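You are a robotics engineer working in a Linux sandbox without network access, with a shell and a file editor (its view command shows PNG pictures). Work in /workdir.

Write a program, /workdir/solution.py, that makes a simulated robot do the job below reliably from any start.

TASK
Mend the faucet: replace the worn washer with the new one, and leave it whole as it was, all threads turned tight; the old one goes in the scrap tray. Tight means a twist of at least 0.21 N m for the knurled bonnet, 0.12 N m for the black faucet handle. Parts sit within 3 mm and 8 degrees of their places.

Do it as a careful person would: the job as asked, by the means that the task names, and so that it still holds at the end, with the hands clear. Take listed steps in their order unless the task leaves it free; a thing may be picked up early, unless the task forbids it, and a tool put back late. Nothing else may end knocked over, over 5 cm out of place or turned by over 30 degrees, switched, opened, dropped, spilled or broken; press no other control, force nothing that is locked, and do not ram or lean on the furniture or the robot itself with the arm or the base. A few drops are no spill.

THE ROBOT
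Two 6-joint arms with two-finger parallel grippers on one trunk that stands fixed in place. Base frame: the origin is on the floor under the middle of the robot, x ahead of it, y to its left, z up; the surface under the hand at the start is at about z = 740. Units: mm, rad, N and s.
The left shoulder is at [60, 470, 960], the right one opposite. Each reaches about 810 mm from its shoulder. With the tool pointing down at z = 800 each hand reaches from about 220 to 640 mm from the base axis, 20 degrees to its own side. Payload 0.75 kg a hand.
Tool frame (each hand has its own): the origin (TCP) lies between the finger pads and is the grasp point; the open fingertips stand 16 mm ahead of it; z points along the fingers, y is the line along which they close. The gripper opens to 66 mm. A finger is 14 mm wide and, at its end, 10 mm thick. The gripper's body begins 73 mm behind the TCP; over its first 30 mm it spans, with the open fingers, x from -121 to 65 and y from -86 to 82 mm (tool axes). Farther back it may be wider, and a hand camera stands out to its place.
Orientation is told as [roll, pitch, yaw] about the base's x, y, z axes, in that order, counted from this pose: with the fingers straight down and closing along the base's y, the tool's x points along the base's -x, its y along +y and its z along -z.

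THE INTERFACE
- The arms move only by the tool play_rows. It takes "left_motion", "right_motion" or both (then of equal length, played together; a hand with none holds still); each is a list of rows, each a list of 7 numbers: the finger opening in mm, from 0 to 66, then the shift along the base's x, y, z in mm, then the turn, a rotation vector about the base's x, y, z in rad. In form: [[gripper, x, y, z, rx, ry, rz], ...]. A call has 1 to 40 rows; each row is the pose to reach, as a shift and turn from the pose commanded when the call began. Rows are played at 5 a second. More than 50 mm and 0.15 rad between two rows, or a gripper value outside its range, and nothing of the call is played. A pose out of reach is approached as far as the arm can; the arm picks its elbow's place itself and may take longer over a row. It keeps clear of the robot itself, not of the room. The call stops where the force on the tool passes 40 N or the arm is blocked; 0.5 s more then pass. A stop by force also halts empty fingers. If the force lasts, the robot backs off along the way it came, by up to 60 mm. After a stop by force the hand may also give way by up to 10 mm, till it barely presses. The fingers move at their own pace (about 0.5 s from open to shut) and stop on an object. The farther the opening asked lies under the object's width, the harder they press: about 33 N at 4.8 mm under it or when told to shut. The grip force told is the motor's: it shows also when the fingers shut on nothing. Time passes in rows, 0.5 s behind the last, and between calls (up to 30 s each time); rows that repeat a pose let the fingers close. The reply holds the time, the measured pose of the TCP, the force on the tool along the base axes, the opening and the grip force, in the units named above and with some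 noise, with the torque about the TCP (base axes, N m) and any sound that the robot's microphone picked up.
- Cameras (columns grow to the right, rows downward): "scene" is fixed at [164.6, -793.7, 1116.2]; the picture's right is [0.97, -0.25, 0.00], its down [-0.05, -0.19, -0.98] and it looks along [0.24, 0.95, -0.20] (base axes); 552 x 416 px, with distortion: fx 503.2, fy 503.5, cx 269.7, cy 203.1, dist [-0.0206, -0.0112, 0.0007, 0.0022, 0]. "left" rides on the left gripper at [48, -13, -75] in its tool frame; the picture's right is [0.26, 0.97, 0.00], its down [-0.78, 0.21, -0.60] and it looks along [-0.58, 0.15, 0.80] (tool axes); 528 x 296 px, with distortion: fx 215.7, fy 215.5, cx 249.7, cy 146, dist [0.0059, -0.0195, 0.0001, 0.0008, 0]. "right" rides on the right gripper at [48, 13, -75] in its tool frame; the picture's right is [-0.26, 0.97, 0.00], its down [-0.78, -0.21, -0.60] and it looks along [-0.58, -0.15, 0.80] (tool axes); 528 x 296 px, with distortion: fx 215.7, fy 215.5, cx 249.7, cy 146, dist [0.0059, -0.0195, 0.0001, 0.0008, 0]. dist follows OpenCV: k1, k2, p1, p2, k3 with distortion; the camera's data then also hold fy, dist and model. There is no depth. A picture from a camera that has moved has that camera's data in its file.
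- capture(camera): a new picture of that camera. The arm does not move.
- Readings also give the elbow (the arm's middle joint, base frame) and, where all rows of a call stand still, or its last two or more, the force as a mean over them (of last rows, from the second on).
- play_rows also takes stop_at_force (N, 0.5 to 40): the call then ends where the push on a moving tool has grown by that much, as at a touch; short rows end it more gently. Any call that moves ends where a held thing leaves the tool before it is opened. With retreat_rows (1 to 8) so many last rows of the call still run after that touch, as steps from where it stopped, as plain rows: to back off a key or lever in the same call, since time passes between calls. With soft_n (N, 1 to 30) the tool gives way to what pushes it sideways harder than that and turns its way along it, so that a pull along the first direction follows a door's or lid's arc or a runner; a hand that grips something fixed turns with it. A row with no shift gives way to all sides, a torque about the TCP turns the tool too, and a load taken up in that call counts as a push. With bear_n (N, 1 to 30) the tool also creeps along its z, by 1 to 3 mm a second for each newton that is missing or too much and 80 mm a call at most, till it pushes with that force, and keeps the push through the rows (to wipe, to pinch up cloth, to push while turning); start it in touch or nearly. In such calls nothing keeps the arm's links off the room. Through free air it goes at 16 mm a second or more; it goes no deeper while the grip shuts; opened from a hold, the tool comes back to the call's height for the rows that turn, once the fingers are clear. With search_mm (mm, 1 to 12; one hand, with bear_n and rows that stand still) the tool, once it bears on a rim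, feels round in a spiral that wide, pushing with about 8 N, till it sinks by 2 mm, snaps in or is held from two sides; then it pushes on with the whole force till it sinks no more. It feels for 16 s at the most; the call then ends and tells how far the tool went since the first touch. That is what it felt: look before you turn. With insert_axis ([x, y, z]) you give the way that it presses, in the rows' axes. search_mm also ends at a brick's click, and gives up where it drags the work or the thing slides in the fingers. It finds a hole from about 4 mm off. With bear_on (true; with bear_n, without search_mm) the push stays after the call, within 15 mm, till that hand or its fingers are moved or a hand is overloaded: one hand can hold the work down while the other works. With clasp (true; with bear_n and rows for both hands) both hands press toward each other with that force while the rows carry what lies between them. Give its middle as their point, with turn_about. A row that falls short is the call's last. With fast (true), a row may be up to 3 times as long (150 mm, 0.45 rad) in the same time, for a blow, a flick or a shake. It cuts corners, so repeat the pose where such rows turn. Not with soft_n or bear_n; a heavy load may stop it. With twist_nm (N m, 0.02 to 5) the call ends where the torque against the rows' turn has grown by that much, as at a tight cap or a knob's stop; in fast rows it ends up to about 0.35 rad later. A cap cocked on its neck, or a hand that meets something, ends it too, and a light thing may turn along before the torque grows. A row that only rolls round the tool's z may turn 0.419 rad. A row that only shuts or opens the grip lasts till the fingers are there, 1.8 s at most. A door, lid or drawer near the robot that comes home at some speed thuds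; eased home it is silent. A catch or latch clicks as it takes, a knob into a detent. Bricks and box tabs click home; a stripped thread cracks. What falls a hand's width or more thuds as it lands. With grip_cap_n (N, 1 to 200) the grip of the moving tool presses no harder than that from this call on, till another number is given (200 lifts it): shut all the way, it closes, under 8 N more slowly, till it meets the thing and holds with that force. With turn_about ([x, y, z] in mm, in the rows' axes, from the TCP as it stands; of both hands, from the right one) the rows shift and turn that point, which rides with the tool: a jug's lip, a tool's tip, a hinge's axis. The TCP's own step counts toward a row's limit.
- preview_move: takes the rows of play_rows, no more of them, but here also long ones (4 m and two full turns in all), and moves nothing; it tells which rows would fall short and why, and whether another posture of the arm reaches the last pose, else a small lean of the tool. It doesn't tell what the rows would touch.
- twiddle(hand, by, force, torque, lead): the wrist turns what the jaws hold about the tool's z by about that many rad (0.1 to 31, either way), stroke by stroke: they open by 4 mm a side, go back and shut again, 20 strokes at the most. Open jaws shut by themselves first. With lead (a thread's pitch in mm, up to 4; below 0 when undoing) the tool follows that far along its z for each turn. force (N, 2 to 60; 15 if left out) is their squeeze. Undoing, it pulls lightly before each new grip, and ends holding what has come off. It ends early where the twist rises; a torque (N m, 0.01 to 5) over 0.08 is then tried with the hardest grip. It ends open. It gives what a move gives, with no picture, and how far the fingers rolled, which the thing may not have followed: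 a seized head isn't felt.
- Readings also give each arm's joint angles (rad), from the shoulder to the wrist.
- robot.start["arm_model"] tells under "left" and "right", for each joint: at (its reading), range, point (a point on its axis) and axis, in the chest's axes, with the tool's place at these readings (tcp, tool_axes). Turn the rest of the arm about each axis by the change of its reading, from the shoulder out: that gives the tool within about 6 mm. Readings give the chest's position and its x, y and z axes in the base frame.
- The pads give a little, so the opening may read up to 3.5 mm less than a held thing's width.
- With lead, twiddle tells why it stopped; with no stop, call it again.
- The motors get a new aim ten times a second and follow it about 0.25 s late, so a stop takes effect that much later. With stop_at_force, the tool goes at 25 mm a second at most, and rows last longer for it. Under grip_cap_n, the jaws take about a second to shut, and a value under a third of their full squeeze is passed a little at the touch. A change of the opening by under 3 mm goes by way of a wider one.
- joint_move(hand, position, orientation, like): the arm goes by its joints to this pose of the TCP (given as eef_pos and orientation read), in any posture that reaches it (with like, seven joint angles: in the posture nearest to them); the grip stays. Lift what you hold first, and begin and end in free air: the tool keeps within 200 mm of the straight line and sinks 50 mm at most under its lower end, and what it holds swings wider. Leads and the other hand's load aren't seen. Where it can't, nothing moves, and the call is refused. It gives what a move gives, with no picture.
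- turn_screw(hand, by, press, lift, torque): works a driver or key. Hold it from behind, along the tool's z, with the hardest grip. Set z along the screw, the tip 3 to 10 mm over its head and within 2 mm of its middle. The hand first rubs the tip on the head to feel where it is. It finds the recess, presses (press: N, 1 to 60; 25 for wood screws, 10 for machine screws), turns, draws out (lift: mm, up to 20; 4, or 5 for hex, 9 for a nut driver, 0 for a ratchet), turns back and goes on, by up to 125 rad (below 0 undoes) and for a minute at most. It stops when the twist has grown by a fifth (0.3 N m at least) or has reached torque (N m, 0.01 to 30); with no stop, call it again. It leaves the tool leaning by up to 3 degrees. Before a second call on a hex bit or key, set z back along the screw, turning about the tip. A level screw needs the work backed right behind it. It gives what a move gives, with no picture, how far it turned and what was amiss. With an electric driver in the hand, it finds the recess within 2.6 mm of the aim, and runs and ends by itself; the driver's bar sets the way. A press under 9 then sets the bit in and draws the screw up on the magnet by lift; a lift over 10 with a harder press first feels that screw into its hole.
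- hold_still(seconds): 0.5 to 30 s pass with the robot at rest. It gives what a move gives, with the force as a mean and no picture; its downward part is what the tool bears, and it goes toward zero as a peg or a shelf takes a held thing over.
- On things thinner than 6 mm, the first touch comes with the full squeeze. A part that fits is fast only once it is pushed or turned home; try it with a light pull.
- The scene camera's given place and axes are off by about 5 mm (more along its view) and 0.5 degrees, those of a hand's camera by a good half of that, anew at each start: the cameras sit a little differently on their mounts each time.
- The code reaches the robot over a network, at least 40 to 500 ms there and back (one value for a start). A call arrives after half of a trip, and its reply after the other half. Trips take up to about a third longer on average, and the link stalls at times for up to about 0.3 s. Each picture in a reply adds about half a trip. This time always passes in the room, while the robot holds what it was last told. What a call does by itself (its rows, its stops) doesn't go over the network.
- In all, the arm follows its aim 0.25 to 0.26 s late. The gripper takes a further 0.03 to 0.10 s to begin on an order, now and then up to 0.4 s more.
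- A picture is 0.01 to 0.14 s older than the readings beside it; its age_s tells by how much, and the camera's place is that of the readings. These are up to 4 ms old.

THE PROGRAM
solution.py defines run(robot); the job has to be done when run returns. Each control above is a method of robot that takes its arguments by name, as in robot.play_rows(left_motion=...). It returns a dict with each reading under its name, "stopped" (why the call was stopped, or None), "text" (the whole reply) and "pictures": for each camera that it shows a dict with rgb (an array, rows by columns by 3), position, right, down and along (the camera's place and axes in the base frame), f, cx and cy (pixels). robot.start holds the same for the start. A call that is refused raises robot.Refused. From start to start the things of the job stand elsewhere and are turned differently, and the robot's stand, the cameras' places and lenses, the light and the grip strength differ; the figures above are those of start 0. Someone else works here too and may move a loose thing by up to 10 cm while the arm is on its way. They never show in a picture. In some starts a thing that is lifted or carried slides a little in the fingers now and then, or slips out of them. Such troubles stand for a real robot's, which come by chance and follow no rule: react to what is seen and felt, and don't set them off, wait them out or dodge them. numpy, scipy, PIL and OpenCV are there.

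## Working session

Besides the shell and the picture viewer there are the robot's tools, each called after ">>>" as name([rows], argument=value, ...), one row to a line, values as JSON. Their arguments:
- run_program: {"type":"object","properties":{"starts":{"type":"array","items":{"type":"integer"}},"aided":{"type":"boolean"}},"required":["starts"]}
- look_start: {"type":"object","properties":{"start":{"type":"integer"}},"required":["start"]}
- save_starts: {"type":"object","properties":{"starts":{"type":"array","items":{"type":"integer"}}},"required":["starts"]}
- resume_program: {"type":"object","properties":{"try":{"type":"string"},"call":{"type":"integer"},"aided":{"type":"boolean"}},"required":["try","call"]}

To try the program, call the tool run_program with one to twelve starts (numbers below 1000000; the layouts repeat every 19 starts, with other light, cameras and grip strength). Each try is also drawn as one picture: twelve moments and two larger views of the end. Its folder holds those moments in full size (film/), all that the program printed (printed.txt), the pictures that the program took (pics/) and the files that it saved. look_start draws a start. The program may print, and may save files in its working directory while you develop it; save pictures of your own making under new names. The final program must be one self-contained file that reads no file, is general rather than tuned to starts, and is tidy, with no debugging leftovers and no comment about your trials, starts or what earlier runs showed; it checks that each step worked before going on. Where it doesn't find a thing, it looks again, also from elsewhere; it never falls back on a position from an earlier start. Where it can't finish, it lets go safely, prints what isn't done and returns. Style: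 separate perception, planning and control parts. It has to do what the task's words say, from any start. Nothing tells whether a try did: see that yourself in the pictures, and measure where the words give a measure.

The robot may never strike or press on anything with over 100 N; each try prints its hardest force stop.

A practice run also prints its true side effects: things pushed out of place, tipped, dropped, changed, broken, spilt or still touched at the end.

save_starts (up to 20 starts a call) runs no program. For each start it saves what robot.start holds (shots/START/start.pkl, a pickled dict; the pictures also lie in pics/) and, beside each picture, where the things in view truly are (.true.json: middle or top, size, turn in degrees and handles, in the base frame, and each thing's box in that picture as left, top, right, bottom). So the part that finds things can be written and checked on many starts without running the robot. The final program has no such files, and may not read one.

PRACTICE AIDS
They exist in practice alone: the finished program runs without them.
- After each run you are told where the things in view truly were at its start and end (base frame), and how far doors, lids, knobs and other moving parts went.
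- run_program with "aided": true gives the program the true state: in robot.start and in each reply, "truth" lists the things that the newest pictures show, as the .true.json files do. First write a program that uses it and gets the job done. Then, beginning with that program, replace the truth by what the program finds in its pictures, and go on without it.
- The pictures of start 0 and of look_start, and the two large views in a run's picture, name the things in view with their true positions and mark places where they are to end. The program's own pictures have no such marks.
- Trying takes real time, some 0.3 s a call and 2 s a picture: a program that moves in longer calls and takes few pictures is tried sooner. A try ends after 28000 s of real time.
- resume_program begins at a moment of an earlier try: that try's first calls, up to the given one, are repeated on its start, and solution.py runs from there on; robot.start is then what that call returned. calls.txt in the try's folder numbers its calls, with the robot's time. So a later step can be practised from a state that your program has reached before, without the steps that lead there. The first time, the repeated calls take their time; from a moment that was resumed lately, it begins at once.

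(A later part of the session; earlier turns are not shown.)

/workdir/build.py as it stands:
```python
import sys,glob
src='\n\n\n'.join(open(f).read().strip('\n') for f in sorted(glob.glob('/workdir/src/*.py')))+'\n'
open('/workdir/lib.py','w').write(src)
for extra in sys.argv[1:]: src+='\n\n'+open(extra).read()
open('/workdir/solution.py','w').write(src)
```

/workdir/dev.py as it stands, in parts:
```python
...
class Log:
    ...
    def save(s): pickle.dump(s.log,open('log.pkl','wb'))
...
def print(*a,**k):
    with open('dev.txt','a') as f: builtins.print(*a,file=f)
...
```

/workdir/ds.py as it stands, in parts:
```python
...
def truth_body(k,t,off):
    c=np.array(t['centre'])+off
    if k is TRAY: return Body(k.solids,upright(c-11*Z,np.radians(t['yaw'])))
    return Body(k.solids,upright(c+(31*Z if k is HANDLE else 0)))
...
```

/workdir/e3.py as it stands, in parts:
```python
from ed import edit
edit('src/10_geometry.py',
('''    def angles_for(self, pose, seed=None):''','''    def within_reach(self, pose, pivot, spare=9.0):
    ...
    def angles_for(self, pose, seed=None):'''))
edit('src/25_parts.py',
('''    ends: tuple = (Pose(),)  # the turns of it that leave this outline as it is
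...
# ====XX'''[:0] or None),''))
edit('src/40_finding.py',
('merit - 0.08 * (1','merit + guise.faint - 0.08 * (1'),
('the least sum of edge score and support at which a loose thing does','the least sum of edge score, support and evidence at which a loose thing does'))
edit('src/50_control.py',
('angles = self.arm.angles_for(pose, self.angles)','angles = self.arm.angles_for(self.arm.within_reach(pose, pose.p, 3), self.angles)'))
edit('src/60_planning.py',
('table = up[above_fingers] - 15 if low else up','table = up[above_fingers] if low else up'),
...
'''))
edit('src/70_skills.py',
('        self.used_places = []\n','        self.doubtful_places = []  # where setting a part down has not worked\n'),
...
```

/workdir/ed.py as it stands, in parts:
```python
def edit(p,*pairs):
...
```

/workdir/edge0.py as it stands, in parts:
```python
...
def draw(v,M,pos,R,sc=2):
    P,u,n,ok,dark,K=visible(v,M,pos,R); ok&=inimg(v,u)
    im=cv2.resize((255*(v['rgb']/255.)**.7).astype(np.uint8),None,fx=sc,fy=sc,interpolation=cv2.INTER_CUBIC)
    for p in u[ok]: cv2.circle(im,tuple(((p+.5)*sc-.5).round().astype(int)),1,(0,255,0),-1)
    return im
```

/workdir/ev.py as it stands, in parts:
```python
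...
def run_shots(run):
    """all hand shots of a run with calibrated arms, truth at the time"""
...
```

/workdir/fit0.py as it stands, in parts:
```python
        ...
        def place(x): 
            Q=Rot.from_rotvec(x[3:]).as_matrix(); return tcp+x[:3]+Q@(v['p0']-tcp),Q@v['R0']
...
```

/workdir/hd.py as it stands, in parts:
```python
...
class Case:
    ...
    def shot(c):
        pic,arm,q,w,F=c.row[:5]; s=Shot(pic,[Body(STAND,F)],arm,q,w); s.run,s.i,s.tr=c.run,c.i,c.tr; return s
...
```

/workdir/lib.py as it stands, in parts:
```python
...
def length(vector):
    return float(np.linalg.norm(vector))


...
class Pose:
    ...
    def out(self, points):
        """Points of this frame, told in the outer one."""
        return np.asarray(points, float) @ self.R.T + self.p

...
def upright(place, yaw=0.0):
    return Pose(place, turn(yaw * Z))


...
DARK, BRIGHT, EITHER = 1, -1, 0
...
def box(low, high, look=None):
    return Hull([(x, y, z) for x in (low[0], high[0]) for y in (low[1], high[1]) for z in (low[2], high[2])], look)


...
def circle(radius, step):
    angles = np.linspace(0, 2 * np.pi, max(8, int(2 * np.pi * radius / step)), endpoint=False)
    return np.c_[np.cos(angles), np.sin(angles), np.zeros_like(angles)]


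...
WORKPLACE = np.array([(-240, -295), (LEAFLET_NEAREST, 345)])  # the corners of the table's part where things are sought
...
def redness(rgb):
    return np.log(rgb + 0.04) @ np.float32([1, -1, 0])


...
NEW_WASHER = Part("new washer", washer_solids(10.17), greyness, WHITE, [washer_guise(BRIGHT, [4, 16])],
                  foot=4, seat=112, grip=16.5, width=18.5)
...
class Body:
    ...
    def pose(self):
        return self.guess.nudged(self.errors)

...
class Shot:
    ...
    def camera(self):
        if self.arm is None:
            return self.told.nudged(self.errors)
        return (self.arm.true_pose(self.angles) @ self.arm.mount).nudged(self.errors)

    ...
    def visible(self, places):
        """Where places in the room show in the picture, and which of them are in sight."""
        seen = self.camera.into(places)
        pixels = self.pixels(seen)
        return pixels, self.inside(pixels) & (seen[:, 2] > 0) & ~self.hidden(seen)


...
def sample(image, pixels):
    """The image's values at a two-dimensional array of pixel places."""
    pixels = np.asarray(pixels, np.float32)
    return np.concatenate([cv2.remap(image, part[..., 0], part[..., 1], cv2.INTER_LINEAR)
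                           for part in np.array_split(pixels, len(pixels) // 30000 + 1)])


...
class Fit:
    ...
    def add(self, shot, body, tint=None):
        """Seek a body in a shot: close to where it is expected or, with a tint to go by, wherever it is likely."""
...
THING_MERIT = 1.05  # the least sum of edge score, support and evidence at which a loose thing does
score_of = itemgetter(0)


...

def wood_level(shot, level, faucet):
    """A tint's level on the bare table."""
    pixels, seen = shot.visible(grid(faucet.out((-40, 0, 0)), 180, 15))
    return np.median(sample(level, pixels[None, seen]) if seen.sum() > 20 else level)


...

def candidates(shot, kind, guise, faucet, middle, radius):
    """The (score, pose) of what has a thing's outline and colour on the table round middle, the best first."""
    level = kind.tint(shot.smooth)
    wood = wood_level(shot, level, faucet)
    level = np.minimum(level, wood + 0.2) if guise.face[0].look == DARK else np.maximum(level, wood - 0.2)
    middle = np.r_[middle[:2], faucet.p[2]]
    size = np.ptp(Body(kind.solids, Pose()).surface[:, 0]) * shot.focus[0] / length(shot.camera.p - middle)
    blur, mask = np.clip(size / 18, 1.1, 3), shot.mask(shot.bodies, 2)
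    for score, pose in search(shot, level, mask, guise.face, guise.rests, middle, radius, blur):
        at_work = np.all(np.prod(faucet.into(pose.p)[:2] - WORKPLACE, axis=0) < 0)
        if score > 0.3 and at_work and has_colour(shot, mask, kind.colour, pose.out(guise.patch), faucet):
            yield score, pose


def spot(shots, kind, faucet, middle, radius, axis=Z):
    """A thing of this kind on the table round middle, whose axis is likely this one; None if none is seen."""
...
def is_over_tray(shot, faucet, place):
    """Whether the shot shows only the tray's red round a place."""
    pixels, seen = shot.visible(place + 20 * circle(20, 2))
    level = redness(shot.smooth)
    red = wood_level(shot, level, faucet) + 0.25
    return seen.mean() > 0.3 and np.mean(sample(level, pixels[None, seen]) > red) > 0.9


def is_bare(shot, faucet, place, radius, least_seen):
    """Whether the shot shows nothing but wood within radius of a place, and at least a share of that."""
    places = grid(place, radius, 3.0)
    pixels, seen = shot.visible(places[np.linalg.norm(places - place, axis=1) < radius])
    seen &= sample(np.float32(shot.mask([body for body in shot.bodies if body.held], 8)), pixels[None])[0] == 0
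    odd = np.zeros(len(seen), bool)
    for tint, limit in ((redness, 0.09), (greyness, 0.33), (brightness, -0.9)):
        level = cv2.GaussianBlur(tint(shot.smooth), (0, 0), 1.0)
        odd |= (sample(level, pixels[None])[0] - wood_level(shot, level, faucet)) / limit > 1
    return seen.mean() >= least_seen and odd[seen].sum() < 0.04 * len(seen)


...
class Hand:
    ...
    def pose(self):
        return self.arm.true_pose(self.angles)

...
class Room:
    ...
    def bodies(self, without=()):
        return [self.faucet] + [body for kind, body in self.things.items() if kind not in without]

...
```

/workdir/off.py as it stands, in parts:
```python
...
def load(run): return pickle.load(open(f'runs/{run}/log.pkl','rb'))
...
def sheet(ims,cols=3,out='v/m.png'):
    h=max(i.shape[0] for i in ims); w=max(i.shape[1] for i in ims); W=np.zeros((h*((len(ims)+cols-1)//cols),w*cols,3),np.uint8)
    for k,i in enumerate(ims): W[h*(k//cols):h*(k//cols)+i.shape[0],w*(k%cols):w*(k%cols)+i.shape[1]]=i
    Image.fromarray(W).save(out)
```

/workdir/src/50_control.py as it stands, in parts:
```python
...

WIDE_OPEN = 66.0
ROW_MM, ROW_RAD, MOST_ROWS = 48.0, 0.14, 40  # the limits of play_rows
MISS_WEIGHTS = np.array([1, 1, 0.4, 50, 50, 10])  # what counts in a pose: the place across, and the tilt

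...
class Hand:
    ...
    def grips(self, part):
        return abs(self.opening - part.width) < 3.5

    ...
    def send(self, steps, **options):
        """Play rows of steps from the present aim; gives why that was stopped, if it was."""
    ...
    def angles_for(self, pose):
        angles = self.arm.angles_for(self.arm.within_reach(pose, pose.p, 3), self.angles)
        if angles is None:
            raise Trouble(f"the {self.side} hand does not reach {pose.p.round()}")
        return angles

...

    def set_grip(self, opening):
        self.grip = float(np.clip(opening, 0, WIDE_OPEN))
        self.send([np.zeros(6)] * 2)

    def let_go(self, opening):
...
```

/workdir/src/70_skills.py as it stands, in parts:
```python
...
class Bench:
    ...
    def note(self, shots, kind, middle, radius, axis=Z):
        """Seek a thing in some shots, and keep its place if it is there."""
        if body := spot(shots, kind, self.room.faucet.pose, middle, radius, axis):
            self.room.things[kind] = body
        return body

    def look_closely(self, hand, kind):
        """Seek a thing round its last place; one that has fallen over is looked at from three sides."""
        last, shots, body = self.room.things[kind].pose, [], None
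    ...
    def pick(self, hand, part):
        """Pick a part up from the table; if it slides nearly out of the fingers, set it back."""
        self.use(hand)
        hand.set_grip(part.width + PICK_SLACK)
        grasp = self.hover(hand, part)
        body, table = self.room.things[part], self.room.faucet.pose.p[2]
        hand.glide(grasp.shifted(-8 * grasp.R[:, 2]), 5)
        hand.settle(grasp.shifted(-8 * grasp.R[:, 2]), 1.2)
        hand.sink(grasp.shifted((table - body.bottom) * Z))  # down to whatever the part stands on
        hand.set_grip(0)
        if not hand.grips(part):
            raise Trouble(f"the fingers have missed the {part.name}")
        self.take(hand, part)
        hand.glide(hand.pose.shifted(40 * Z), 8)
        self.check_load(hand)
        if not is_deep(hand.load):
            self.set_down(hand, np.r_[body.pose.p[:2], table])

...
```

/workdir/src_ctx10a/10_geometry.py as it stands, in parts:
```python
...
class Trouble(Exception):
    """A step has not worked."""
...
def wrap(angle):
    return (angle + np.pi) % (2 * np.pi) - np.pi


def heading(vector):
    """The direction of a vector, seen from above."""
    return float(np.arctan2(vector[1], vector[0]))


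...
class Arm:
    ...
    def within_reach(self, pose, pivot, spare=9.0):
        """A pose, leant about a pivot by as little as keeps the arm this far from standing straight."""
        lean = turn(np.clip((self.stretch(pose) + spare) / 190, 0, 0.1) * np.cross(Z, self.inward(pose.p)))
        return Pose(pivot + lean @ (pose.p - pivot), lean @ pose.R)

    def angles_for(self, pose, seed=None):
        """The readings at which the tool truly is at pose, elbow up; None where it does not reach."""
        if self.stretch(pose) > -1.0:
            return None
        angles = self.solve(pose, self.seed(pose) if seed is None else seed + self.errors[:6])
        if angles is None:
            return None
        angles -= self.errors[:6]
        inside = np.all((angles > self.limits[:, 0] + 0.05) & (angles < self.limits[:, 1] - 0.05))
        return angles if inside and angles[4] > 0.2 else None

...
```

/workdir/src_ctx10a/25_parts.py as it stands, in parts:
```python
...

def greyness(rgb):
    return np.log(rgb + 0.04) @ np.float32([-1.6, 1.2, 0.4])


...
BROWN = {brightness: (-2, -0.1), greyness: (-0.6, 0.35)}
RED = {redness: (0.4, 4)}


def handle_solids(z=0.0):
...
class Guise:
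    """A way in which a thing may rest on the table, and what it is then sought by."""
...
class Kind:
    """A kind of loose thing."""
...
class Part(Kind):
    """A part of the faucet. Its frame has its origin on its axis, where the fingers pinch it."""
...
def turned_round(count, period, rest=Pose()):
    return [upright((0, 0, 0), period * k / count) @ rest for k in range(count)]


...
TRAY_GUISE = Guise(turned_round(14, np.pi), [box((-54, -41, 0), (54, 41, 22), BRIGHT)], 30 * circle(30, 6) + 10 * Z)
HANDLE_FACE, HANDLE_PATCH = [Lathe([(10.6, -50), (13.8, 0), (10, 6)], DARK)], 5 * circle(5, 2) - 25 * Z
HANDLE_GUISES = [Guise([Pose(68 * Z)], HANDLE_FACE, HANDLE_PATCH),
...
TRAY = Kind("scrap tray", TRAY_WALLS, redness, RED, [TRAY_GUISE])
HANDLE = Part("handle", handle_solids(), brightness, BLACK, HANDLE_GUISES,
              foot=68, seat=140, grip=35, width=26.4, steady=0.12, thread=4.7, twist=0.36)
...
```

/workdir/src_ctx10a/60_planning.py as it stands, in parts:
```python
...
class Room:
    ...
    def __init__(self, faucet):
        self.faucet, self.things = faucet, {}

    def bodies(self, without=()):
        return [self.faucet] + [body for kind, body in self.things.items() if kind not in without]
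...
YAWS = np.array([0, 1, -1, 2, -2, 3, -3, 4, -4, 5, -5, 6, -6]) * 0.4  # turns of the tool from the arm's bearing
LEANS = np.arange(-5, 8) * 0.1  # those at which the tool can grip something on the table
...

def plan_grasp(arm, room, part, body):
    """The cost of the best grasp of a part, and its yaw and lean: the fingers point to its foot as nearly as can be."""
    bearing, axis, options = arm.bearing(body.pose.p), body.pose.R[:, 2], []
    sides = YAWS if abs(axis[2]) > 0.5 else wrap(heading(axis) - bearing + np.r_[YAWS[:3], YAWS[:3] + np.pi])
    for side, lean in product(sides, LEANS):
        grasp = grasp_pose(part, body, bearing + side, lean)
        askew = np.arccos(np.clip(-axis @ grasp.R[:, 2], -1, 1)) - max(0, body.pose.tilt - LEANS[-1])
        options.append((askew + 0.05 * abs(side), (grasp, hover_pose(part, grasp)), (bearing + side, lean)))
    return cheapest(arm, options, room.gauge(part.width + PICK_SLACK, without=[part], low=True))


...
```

```bash
cd /workdir && cp lib.py lib_old.py && python - <<'E'
from ed import edit
edit('src/40_finding.py',
(('def wood_level(','def candidates('),'''def wood_colour(shot, faucet, place):
    """The colour of the bare table round a place."""
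    places = faucet.out([(x, y, 0) for x in np.arange(*WORKPLACE[:, 0], 15) for y in np.arange(*WORKPLACE[:, 1], 15)])
    pixels, seen = shot.visible(places[np.argsort(np.linalg.norm(places - place, axis=1))])
    colours = sample(shot.smooth, pixels[None])[0]
    nearest = colours[seen & (redness(colours) < TRAY_REDNESS)][:150]
    return np.median(nearest if len(nearest) > 20 else shot.smooth.reshape(-1, 3), axis=0)


def has_colour(shot, mask, colour, places, faucet):
    pixels, seen = shot.visible(places)
    seen &= sample(np.float32(mask), pixels[None])[0] == 0
    if seen.mean() < 0.25:
        return False
    colours, wood = sample(shot.smooth, pixels[None, seen]), wood_colour(shot, faucet, places.mean(0))
    return all(low < np.median(tint(colours)) - tint(wood) < high for tint, (low, high) in colour.items())


'''),
('''    level = kind.tint(shot.smooth)
    wood = wood_level(shot, level, faucet)
''','''    level, wood = kind.tint(shot.smooth), kind.tint(wood_colour(shot, faucet, middle))
'''),
('''    level = redness(shot.smooth)
    red = wood_level(shot, level, faucet) + 0.25
    return seen.mean() > 0.3 and np.mean(sample(level, pixels[None, seen]) > red) > 0.9
''','''    red = redness(wood_colour(shot, faucet, place)) + 0.25
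    return seen.mean() > 0.3 and np.mean(redness(sample(shot.smooth, pixels[None, seen])) > red) > 0.9
'''),
('''    odd = np.zeros(len(seen), bool)
''','''    odd, wood = np.zeros(len(seen), bool), wood_colour(shot, faucet, place)
'''),
('- wood_level(shot, level, faucet)) / limit','- tint(wood)) / limit'),
('''score_of = itemgetter(0)
''','''TRAY_REDNESS = 0.8  # no wood is as red as this
score_of = itemgetter(0)
'''))
E
python build.py; sed -n 50,82p src/40_finding.py; cat > t69.py <<'E'
# block colour statistics
from ds import *
import sys
R=[d for d in sorted(os.listdir('runs')) if d[:3] in('020','027')]; out=[]
for run in R[int(sys.argv[1])::2]:
    b,S,off=run_shots(run); F=b.room.faucet
    for s in S:
        t=s.now.get('washer block')
        if not t or s.i<20: continue
        P=upright(np.array(t['centre'])+off-9*Z,np.radians(t['yaw'])); s.bodies=[F,s.fingers]
        px,seen=s.visible(P.out(24*circle(24,4)+12*Z)); D=length(s.camera.p-P.p)
        if seen.mean()<.5 or D>260: continue
        C=sample(s.smooth,px[None,seen]); w=wood_colour(s,F.pose,P.p)
        out.append([np.median(t(C))-t(w) for t in (brightness,redness,greyness,dullness)]+[D])
np.save('v/blk%s.npy'%sys.argv[1],np.array(out))
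E
export OMP_NUM_THREADS=1; (timeout 570 python t69.py 0 & timeout 570 python t69.py 1; wait) 2>&1 | tail -3; python -c "
import numpy as np; np.set_printoptions(precision=2,suppress=True); A=np.r_[np.load('v/blk0.npy'),np.load('v/blk1.npy')]; print(len(A)); print(np.percentile(A,[0,2,10,50,90,98,100],axis=0))"
```

```text
def wood_colour(shot, faucet, place):
    """The colour of the bare table round a place."""
    places = faucet.out([(x, y, 0) for x in np.arange(*WORKPLACE[:, 0], 15) for y in np.arange(*WORKPLACE[:, 1], 15)])
    pixels, seen = shot.visible(places[np.argsort(np.linalg.norm(places - place, axis=1))])
    colours = sample(shot.smooth, pixels[None])[0]
    nearest = colours[seen & (redness(colours) < TRAY_REDNESS)][:150]
    return np.median(nearest if len(nearest) > 20 else shot.smooth.reshape(-1, 3), axis=0)


def has_colour(shot, mask, colour, places, faucet):
    pixels, seen = shot.visible(places)
    seen &= sample(np.float32(mask), pixels[None])[0] == 0
    if seen.mean() < 0.25:
        return False
    colours, wood = sample(shot.smooth, pixels[None, seen]), wood_colour(shot, faucet, places.mean(0))
    return all(low < np.median(tint(colours)) - tint(wood) < high for tint, (low, high) in colour.items())


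def candidates(shot, kind, guise, faucet, middle, radius):
    """The (score, pose) of what has a thing's outline and colour on the table round middle, the best first."""
    level, wood = kind.tint(shot.smooth), kind.tint(wood_colour(shot, faucet, middle))
    level = np.minimum(level, wood + 0.2) if guise.face[0].look == DARK else np.maximum(level, wood - 0.2)
    middle = np.r_[middle[:2], faucet.p[2]]
    size = np.ptp(Body(kind.solids, Pose()).surface[:, 0]) * shot.focus[0] / length(shot.camera.p - middle)
    blur, mask = np.clip(size / 18, 1.1, 3), shot.mask(shot.bodies, 2)
    for score, pose in search(shot, level, mask, guise.face, guise.rests, middle, radius, blur):
        at_work = np.all(np.prod(faucet.into(pose.p)[:2] - WORKPLACE, axis=0) < 0)
        if score > 0.3 and at_work and has_colour(shot, mask, kind.colour, pose.out(guise.patch), faucet):
            yield score, pose


def spot(shots, kind, faucet, middle, radius, axis=Z):
146
[[ -2.09  -0.27  -0.5   -0.2  132.9 ]
 [ -1.83  -0.16  -0.46  -0.08 137.71]
 [ -0.64  -0.01  -0.42  -0.03 149.75]
 [ -0.45   0.17  -0.33   0.05 201.46]
 [ -0.12   0.19   0.13   0.34 243.04]
 [  0.11   0.21   0.44   1.24 257.74]
 [  0.28   0.24   0.65   1.29 259.27]]
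```

```bash
cd /workdir && python - <<'E'
from ed import edit
edit('src/25_parts.py',
('''RED = {redness: (0.4, 4)}
''','''RED = {redness: (0.4, 4)}
TAN = {redness: (0.09, 0.35)}
'''),
('''HANDLE_FACE, HANDLE_PATCH =''','''BLOCK_GUISE = Guise(turned_round(8, np.pi / 2), [box((-30, -30, 0), (30, 30, 12), BRIGHT)], 24 * circle(24, 4) + 12 * Z)
HANDLE_FACE, HANDLE_PATCH ='''),
('''HANDLE = Part("handle"''','''BLOCK = Kind("washer block", [box((-30, -30, 0), (30, 30, 12), EITHER)], ruddiness, TAN, [BLOCK_GUISE])
HANDLE = Part("handle"'''),
('''def greyness(rgb):''','''def ruddiness(rgb):
    return 2.5 * redness(rgb)


def greyness(rgb):'''))
E
python build.py; cat > t70.py <<'E'
# block detection near the new washer
from ds import *
import sys
R=[d for d in sorted(os.listdir('runs')) if d[:3] in('020','027')]; err=[]; ims=[]
for run in R[int(sys.argv[1])::2]:
    b,S,off=run_shots(run); F=b.room.faucet
    for s in S:
        t=s.now.get('washer block'); w=s.truth.get('new washer')
        if s.i<20 or not w or w['centre'][2]>760 or s.squeeze>20: continue
        W=np.array(w['centre'])+off; s.bodies=[F,s.fingers]
        if 'scrap tray' in s.truth: s.bodies.append(truth_body(TRAY,s.truth['scrap tray'],off))
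        if length(s.camera.p-W)>215 or not s.visible(W[None]+5*Z)[1][0]: continue
        t0=time.time(); v=spot([s],BLOCK,F.pose,W,50); T=np.array(t['centre'])+off if t else np.zeros(3)
        near=length((T-W)[:2])<60
        if v is None and near or v is not None and length((v.pose.p-T)[:2])>6: print(run,s.i,'near' if near else 'far',None if v is None else v.pose.p-T); ims.append(draw(s,[v] if v else [],1))
        elif v: err.append([*(v.pose.p-T)[:2],time.time()-t0])
        else: print(run,s.i,'true negative')
print(len(err),np.percentile(err,[0,50,100],axis=0))
if ims: sheet(ims,3,'v/m%s.png'%sys.argv[1])
E
export OMP_NUM_THREADS=1; (timeout 570 python t70.py 0 & timeout 570 python t70.py 1; wait) 2>&1 | tail -40
```

```text
020_start24 39 near None
020_start38 249 true negative
020_start38 253 true negative
020_start54 211 true negative
020_start54 214 true negative
020_start54 222 true negative
020_start54 243 true negative
020_start54 246 true negative
027_start133 210 true negative
027_start133 214 true negative
35 [[-2.16 -2.73  0.62]
 [ 0.45 -0.56  1.12]
 [ 4.23  3.12  1.52]]
020_start31 313 true negative
020_start31 316 true negative
020_start31 328 true negative
020_start31 332 true negative
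027_start119 153 near None
027_start138 39 near None
37 [[-2.62 -3.    0.79]
 [ 0.68 -0.13  1.18]
 [ 5.47  3.29  1.44]]
```

```bash
cd /workdir && python - <<'E'
from ed import edit
edit('src/10_geometry.py',
('''    def angles_for(self, pose, seed=None):
        """The readings at which the tool truly is at pose, elbow up; None where it does not reach."""
''','''    def angles_for(self, pose, seed=None, spare=0.05):
        """The readings, so far within their ranges, at which the tool truly is at pose; None if there are none."""
'''),
('(angles > self.limits[:, 0] + 0.05) & (angles < self.limits[:, 1] - 0.05)','(angles > self.limits[:, 0] + spare) & (angles < self.limits[:, 1] - spare)'))
edit('src/50_control.py',
('self.arm.within_reach(pose, pose.p, 3), self.angles)','self.arm.within_reach(pose, pose.p, 3), self.angles, 0.01)'),
('''    def set_grip(self, opening):
        self.grip = float(np.clip(opening, 0, WIDE_OPEN))
        self.send([np.zeros(6)] * 2)
''','''    def set_grip(self, opening, rows=2, **options):
        self.grip = float(np.clip(opening, 0, WIDE_OPEN))
        self.send([np.zeros(6)] * rows, **options)

    def pinch(self, part):
        """Shut the fingers, gently till they are felt to have the part, lest it shoots away; whether they have it."""
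        opening = self.grip
        self.set_grip(0, rows=8, grip_cap_n=GENTLE_GRIP)
        self.set_grip(0 if self.grips(part) else opening, grip_cap_n=FULL_GRIP)
        return self.grips(part)
'''),
('''WIDE_OPEN = 66.0
''','''WIDE_OPEN = 66.0
GENTLE_GRIP, FULL_GRIP = 6.0, 200.0
'''))
edit('src/60_planning.py',
('''        self.faucet, self.things = faucet, {}
''','''        self.faucet, self.things = faucet, {}
        self.peg = np.zeros(3)  # of the new washer's block
'''),
('''def plan_grasp(arm, room, part, body):''','''def grasp_sides(room, body, bearing):
    """The turns of the tool from a bearing with which the fingers can shut: across a lying part, and past a peg."""
    axis, to_peg = body.pose.R[:, 2], (room.peg - body.pose.p)[:2]
    lying = abs(axis[2]) < 0.5
    if not (lying or 8 < length(to_peg) < 60):
        return YAWS
    return wrap(heading(axis if lying else to_peg) - bearing + np.add.outer((0, np.pi), (0, 0.3, -0.3)).ravel())


def plan_grasp(arm, room, part, body):'''),
('''    sides = YAWS if abs(axis[2]) > 0.5 else wrap(heading(axis) - bearing + np.r_[YAWS[:3], YAWS[:3] + np.pi])
    for side, lean in product(sides, LEANS):
''','''    for side, lean in product(grasp_sides(room, body, bearing), LEANS):
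'''))
edit('src/70_skills.py',
('''            self.room.things[kind] = body
        return body
''','''            self.room.things[kind] = body
            if kind is NEW_WASHER and (block := spot(shots, BLOCK, self.room.faucet.pose, body.pose.p, 50)):
                self.room.peg = block.pose.p
        return body
'''),
('''        hand.set_grip(0)
        if not hand.grips(part):
            raise Trouble(f"the fingers have missed''','''        if not hand.pinch(part):
            raise Trouble(f"the fingers have missed'''))
E
python build.py && python lint.py; awk 'length>120{print FILENAME": "FNR}' src/*.py
```

```text
shadows .Arm.seed swing
unused local .gathered k
unused local .Hull.outline facing
shadows .box x
shadows .box y
shadows .box z
shadows .Lathe.outline side
shadows .handle_solids z
shadows .bonnet_solids z
shadows .washer_guise z
shadows .finger_solids side
unused local .finger_solids section
shadows .finger_solids y
shadows .finger_solids x
shadows .finger_solids z
shadows .Shot.pixels x
shadows .Shot.pixels y
unused local .Shot.outline eye
shadows .Shot.outline beside
shadows .wood_colour x
shadows .wood_colour y
shadows .holds_scrap x
shadows .holds_scrap y
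shadows .spot_held x
shadows .spot_held z
shadows .Hand.__init__ side
unused local .Hand.glide start
unused local .Hand.jiggle wave
shadows .Room.gauge x
shadows .Room.gauge y
shadows .Room.gauge z
unused local .route seconds
shadows .views side
shadows .plan_grasp side
shadows .plan_setting side
unused local .gate_pose lowest
shadows .plan_insertion side
shadows .plan_drop x
shadows .plan_drop y
shadows .plan_drop side
shadows .parking_places x
shadows .parking_places y
shadows .Bench.__init__ side
shadows .Bench.calibrate side
unused globals {'run'}
unknown attrs {'play_rows', 'Refused', 'capture', 'simplices', 'neighbors', 'standard_normal', 'default_rng', 'joint_move'}
long lines 0 120 lines 2079
```

```bash
cd /workdir && ls && wc -l src/* solution.py
```

```text
ba0.py
build.py
cal.py
common.py
dev.py
dev_load.py
devbase.py
dims.json
dims.py
ds.py
e1.py
e2.py
e3.py
ed.py
edge0.py
ev.py
f.sh
fit0.py
fric.py
hd.py
held.py
kin0.py
lay.py
lc.py
lg.sh
lib.py
lib_ctx2.py
lib_old.py
lint.py
mont.py
off.py
old_parts.py
pics
plot.py
pp.py
pv.py
runs
shots
solution.py
src
src_ctx10a
src_ctx2
src_ctx4a
src_ctx5a
src_ctx5b
src_ctx7a
src_ctx8a
src_ctx9a
start0
t1.py
t10.py
t11.py
t12.py
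t13.py
t14.py
t15.py
t16.py
t17.py
t18.py
t19.py
t2.py
t20.py
t21.py
t22.py
t23.py
t24.py
t25.py
t26.py
t27.py
t28.py
t29.py
t3.py
t30.py
t31.py
t32.py
t33.py
t34.py
t35.py
t36.py
t37.py
t38.py
t39.py
t4.py
t40.py
t41.py
t42.py
t43.py
t44.py
t45.py
t46.py
t47.py
t48.py
t49.py
t5.py
t50.py
t51.py
t52.py
t53.py
t54.py
t55.py
t56.py
t57.py
t58.py
t59.py
t6.py
t60.py
t61.py
t62.py
t63.py
t64.py
t65.py
t66.py
t67.py
t68.py
t69.py
t7.py
t70.py
t8.py
t9.py
v
x0.py
x1.py
x10.py
x2.py
x3.py
x4.py
x5.py
x6.py
x7.py
x8.py
x9.py
   208 src/10_geometry.py
   180 src/20_shapes.py
   164 src/25_parts.py
   308 src/30_vision.py
   164 src/40_finding.py
   212 src/50_control.py
   266 src/60_planning.py
   490 src/70_skills.py
    82 src/80_job.py
  2079 solution.py
  4153 total
```

```bash
cd /workdir && cat t56.py | head -50; cat build.py; cat x6.py
```

```text
from ds import *
import sys,time
kinds={'b':BONNET,'n':NEW_WASHER,'h':HANDLE,'w':WORN_WASHER,'t':TRAY}; ks=[kinds[c] for c in sys.argv[1]]
R20=['020_start%d'%k for k in (31,24,20,38,41,42,45,46,52,54,55,56)]
R18=['018_start%d'%k for k in (19,20,21,22,24,25,27,28,31,32,35,36)]
res={k:dict(hit=0,miss=[],false=[],neg=0,err=[],fallen=[],t=[]) for k in ks}
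for s,F,B in cases([r for r in (R20+R18)[int(sys.argv[2])::2] if os.path.exists(f'runs/{r}/log.pkl')],20):
  for k in ks:
    if s.squeeze>20 and s.i%3: continue
    r=res[k]; there=on_table(k,B)
    s.bodies=[F,s.fingers]+[v for kk,v in B.items() if kk is not k or not there]
    cam=s.camera; d=cam.R@np.array([0,-.2,1]); mid=cam.p+d*min(300,(cam.p[2]-F.pose.p[2])/max(.3,-d[2])); D=length(cam.p-mid)
    T=B[k].pose.p if there else None
    vis=there and s.visible(B[k].pose.out(k.guises[0].patch))[1].mean()>.9 and length(cam.p-T)<400
    t0=time.time()
    if vis:
        if length(cam.p-T)>260 and s.i%3: continue
        b=spot([s],k,F.pose,T+(7,-9,0),60)
        tag=(s.run[2]+s.run[9:],s.i,int(length(cam.p-T)))
        if b is None or length((b.pose.p-T)[:2])>25: r['miss'].append(tag)
        elif b.pose.tilt>FALLEN: r['fallen'].append(tag+(round(b.pose.tilt,1),))
        else:
            r['hit']+=1
            if length(cam.p-T)<215: r['err'].append(b.pose.p[2]-T[2])
    elif s.i%12==0 and D>200:
        r['neg']+=1; b=spot([s],k,F.pose,mid,200)
        if b is not None and (T is None or length((b.pose.p-T)[:2])>25): r['false'].append((s.run[2]+s.run[9:],s.i,F.pose.into(b.pose.p).round().astype(int).tolist(),round(b.pose.tilt,1)))
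        r['t'].append(time.time()-t0)
for k,r in res.items(): print(k.name,'hit',r['hit'],'\n miss',r['miss'],'\n fallen',r['fallen'],'\n neg',r['neg'],'false',r['false'],'\n dz',np.percentile(r['err'],[0,5,50,95,100]),'time',np.percentile(r['t'],[50,100]))
import sys,glob
src='\n\n\n'.join(open(f).read().strip('\n') for f in sorted(glob.glob('/workdir/src/*.py')))+'\n'
open('/workdir/lib.py','w').write(src)
for extra in sys.argv[1:]: src+='\n\n'+open(extra).read()
open('/workdir/solution.py','w').write(src)
_run=run; _persist=persist; BENCH=[None]
def persist(b,step,*things):
    BENCH[0]=b; v=_persist(b,step,*things); ck(b,step.__name__+''.join('_'+t.name for t in things)); return v
for n in 'back_off is_on_stem lay_aside'.split(): setattr(Bench,n,traced(getattr(Bench,n)))
_hp=hover_pose
def hover_pose(part,g):
    if sys._getframe(1).f_code.co_name=='hover': print(' '*DEPTH[0]+'#%d grasp lean %.2f'%(ROBOT[0].n,np.pi-g.tilt))
    return _hp(part,g)
def run(robot):
    r=Log(robot)
    try: _run(r)
    except Exception: oops()
    r.save(); ck(BENCH[0],'end')
    builtins.print(' | '.join(l.strip() for l in open('dev.txt') if l.startswith(('Trouble','Not done','The faucet')))[:500])
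```

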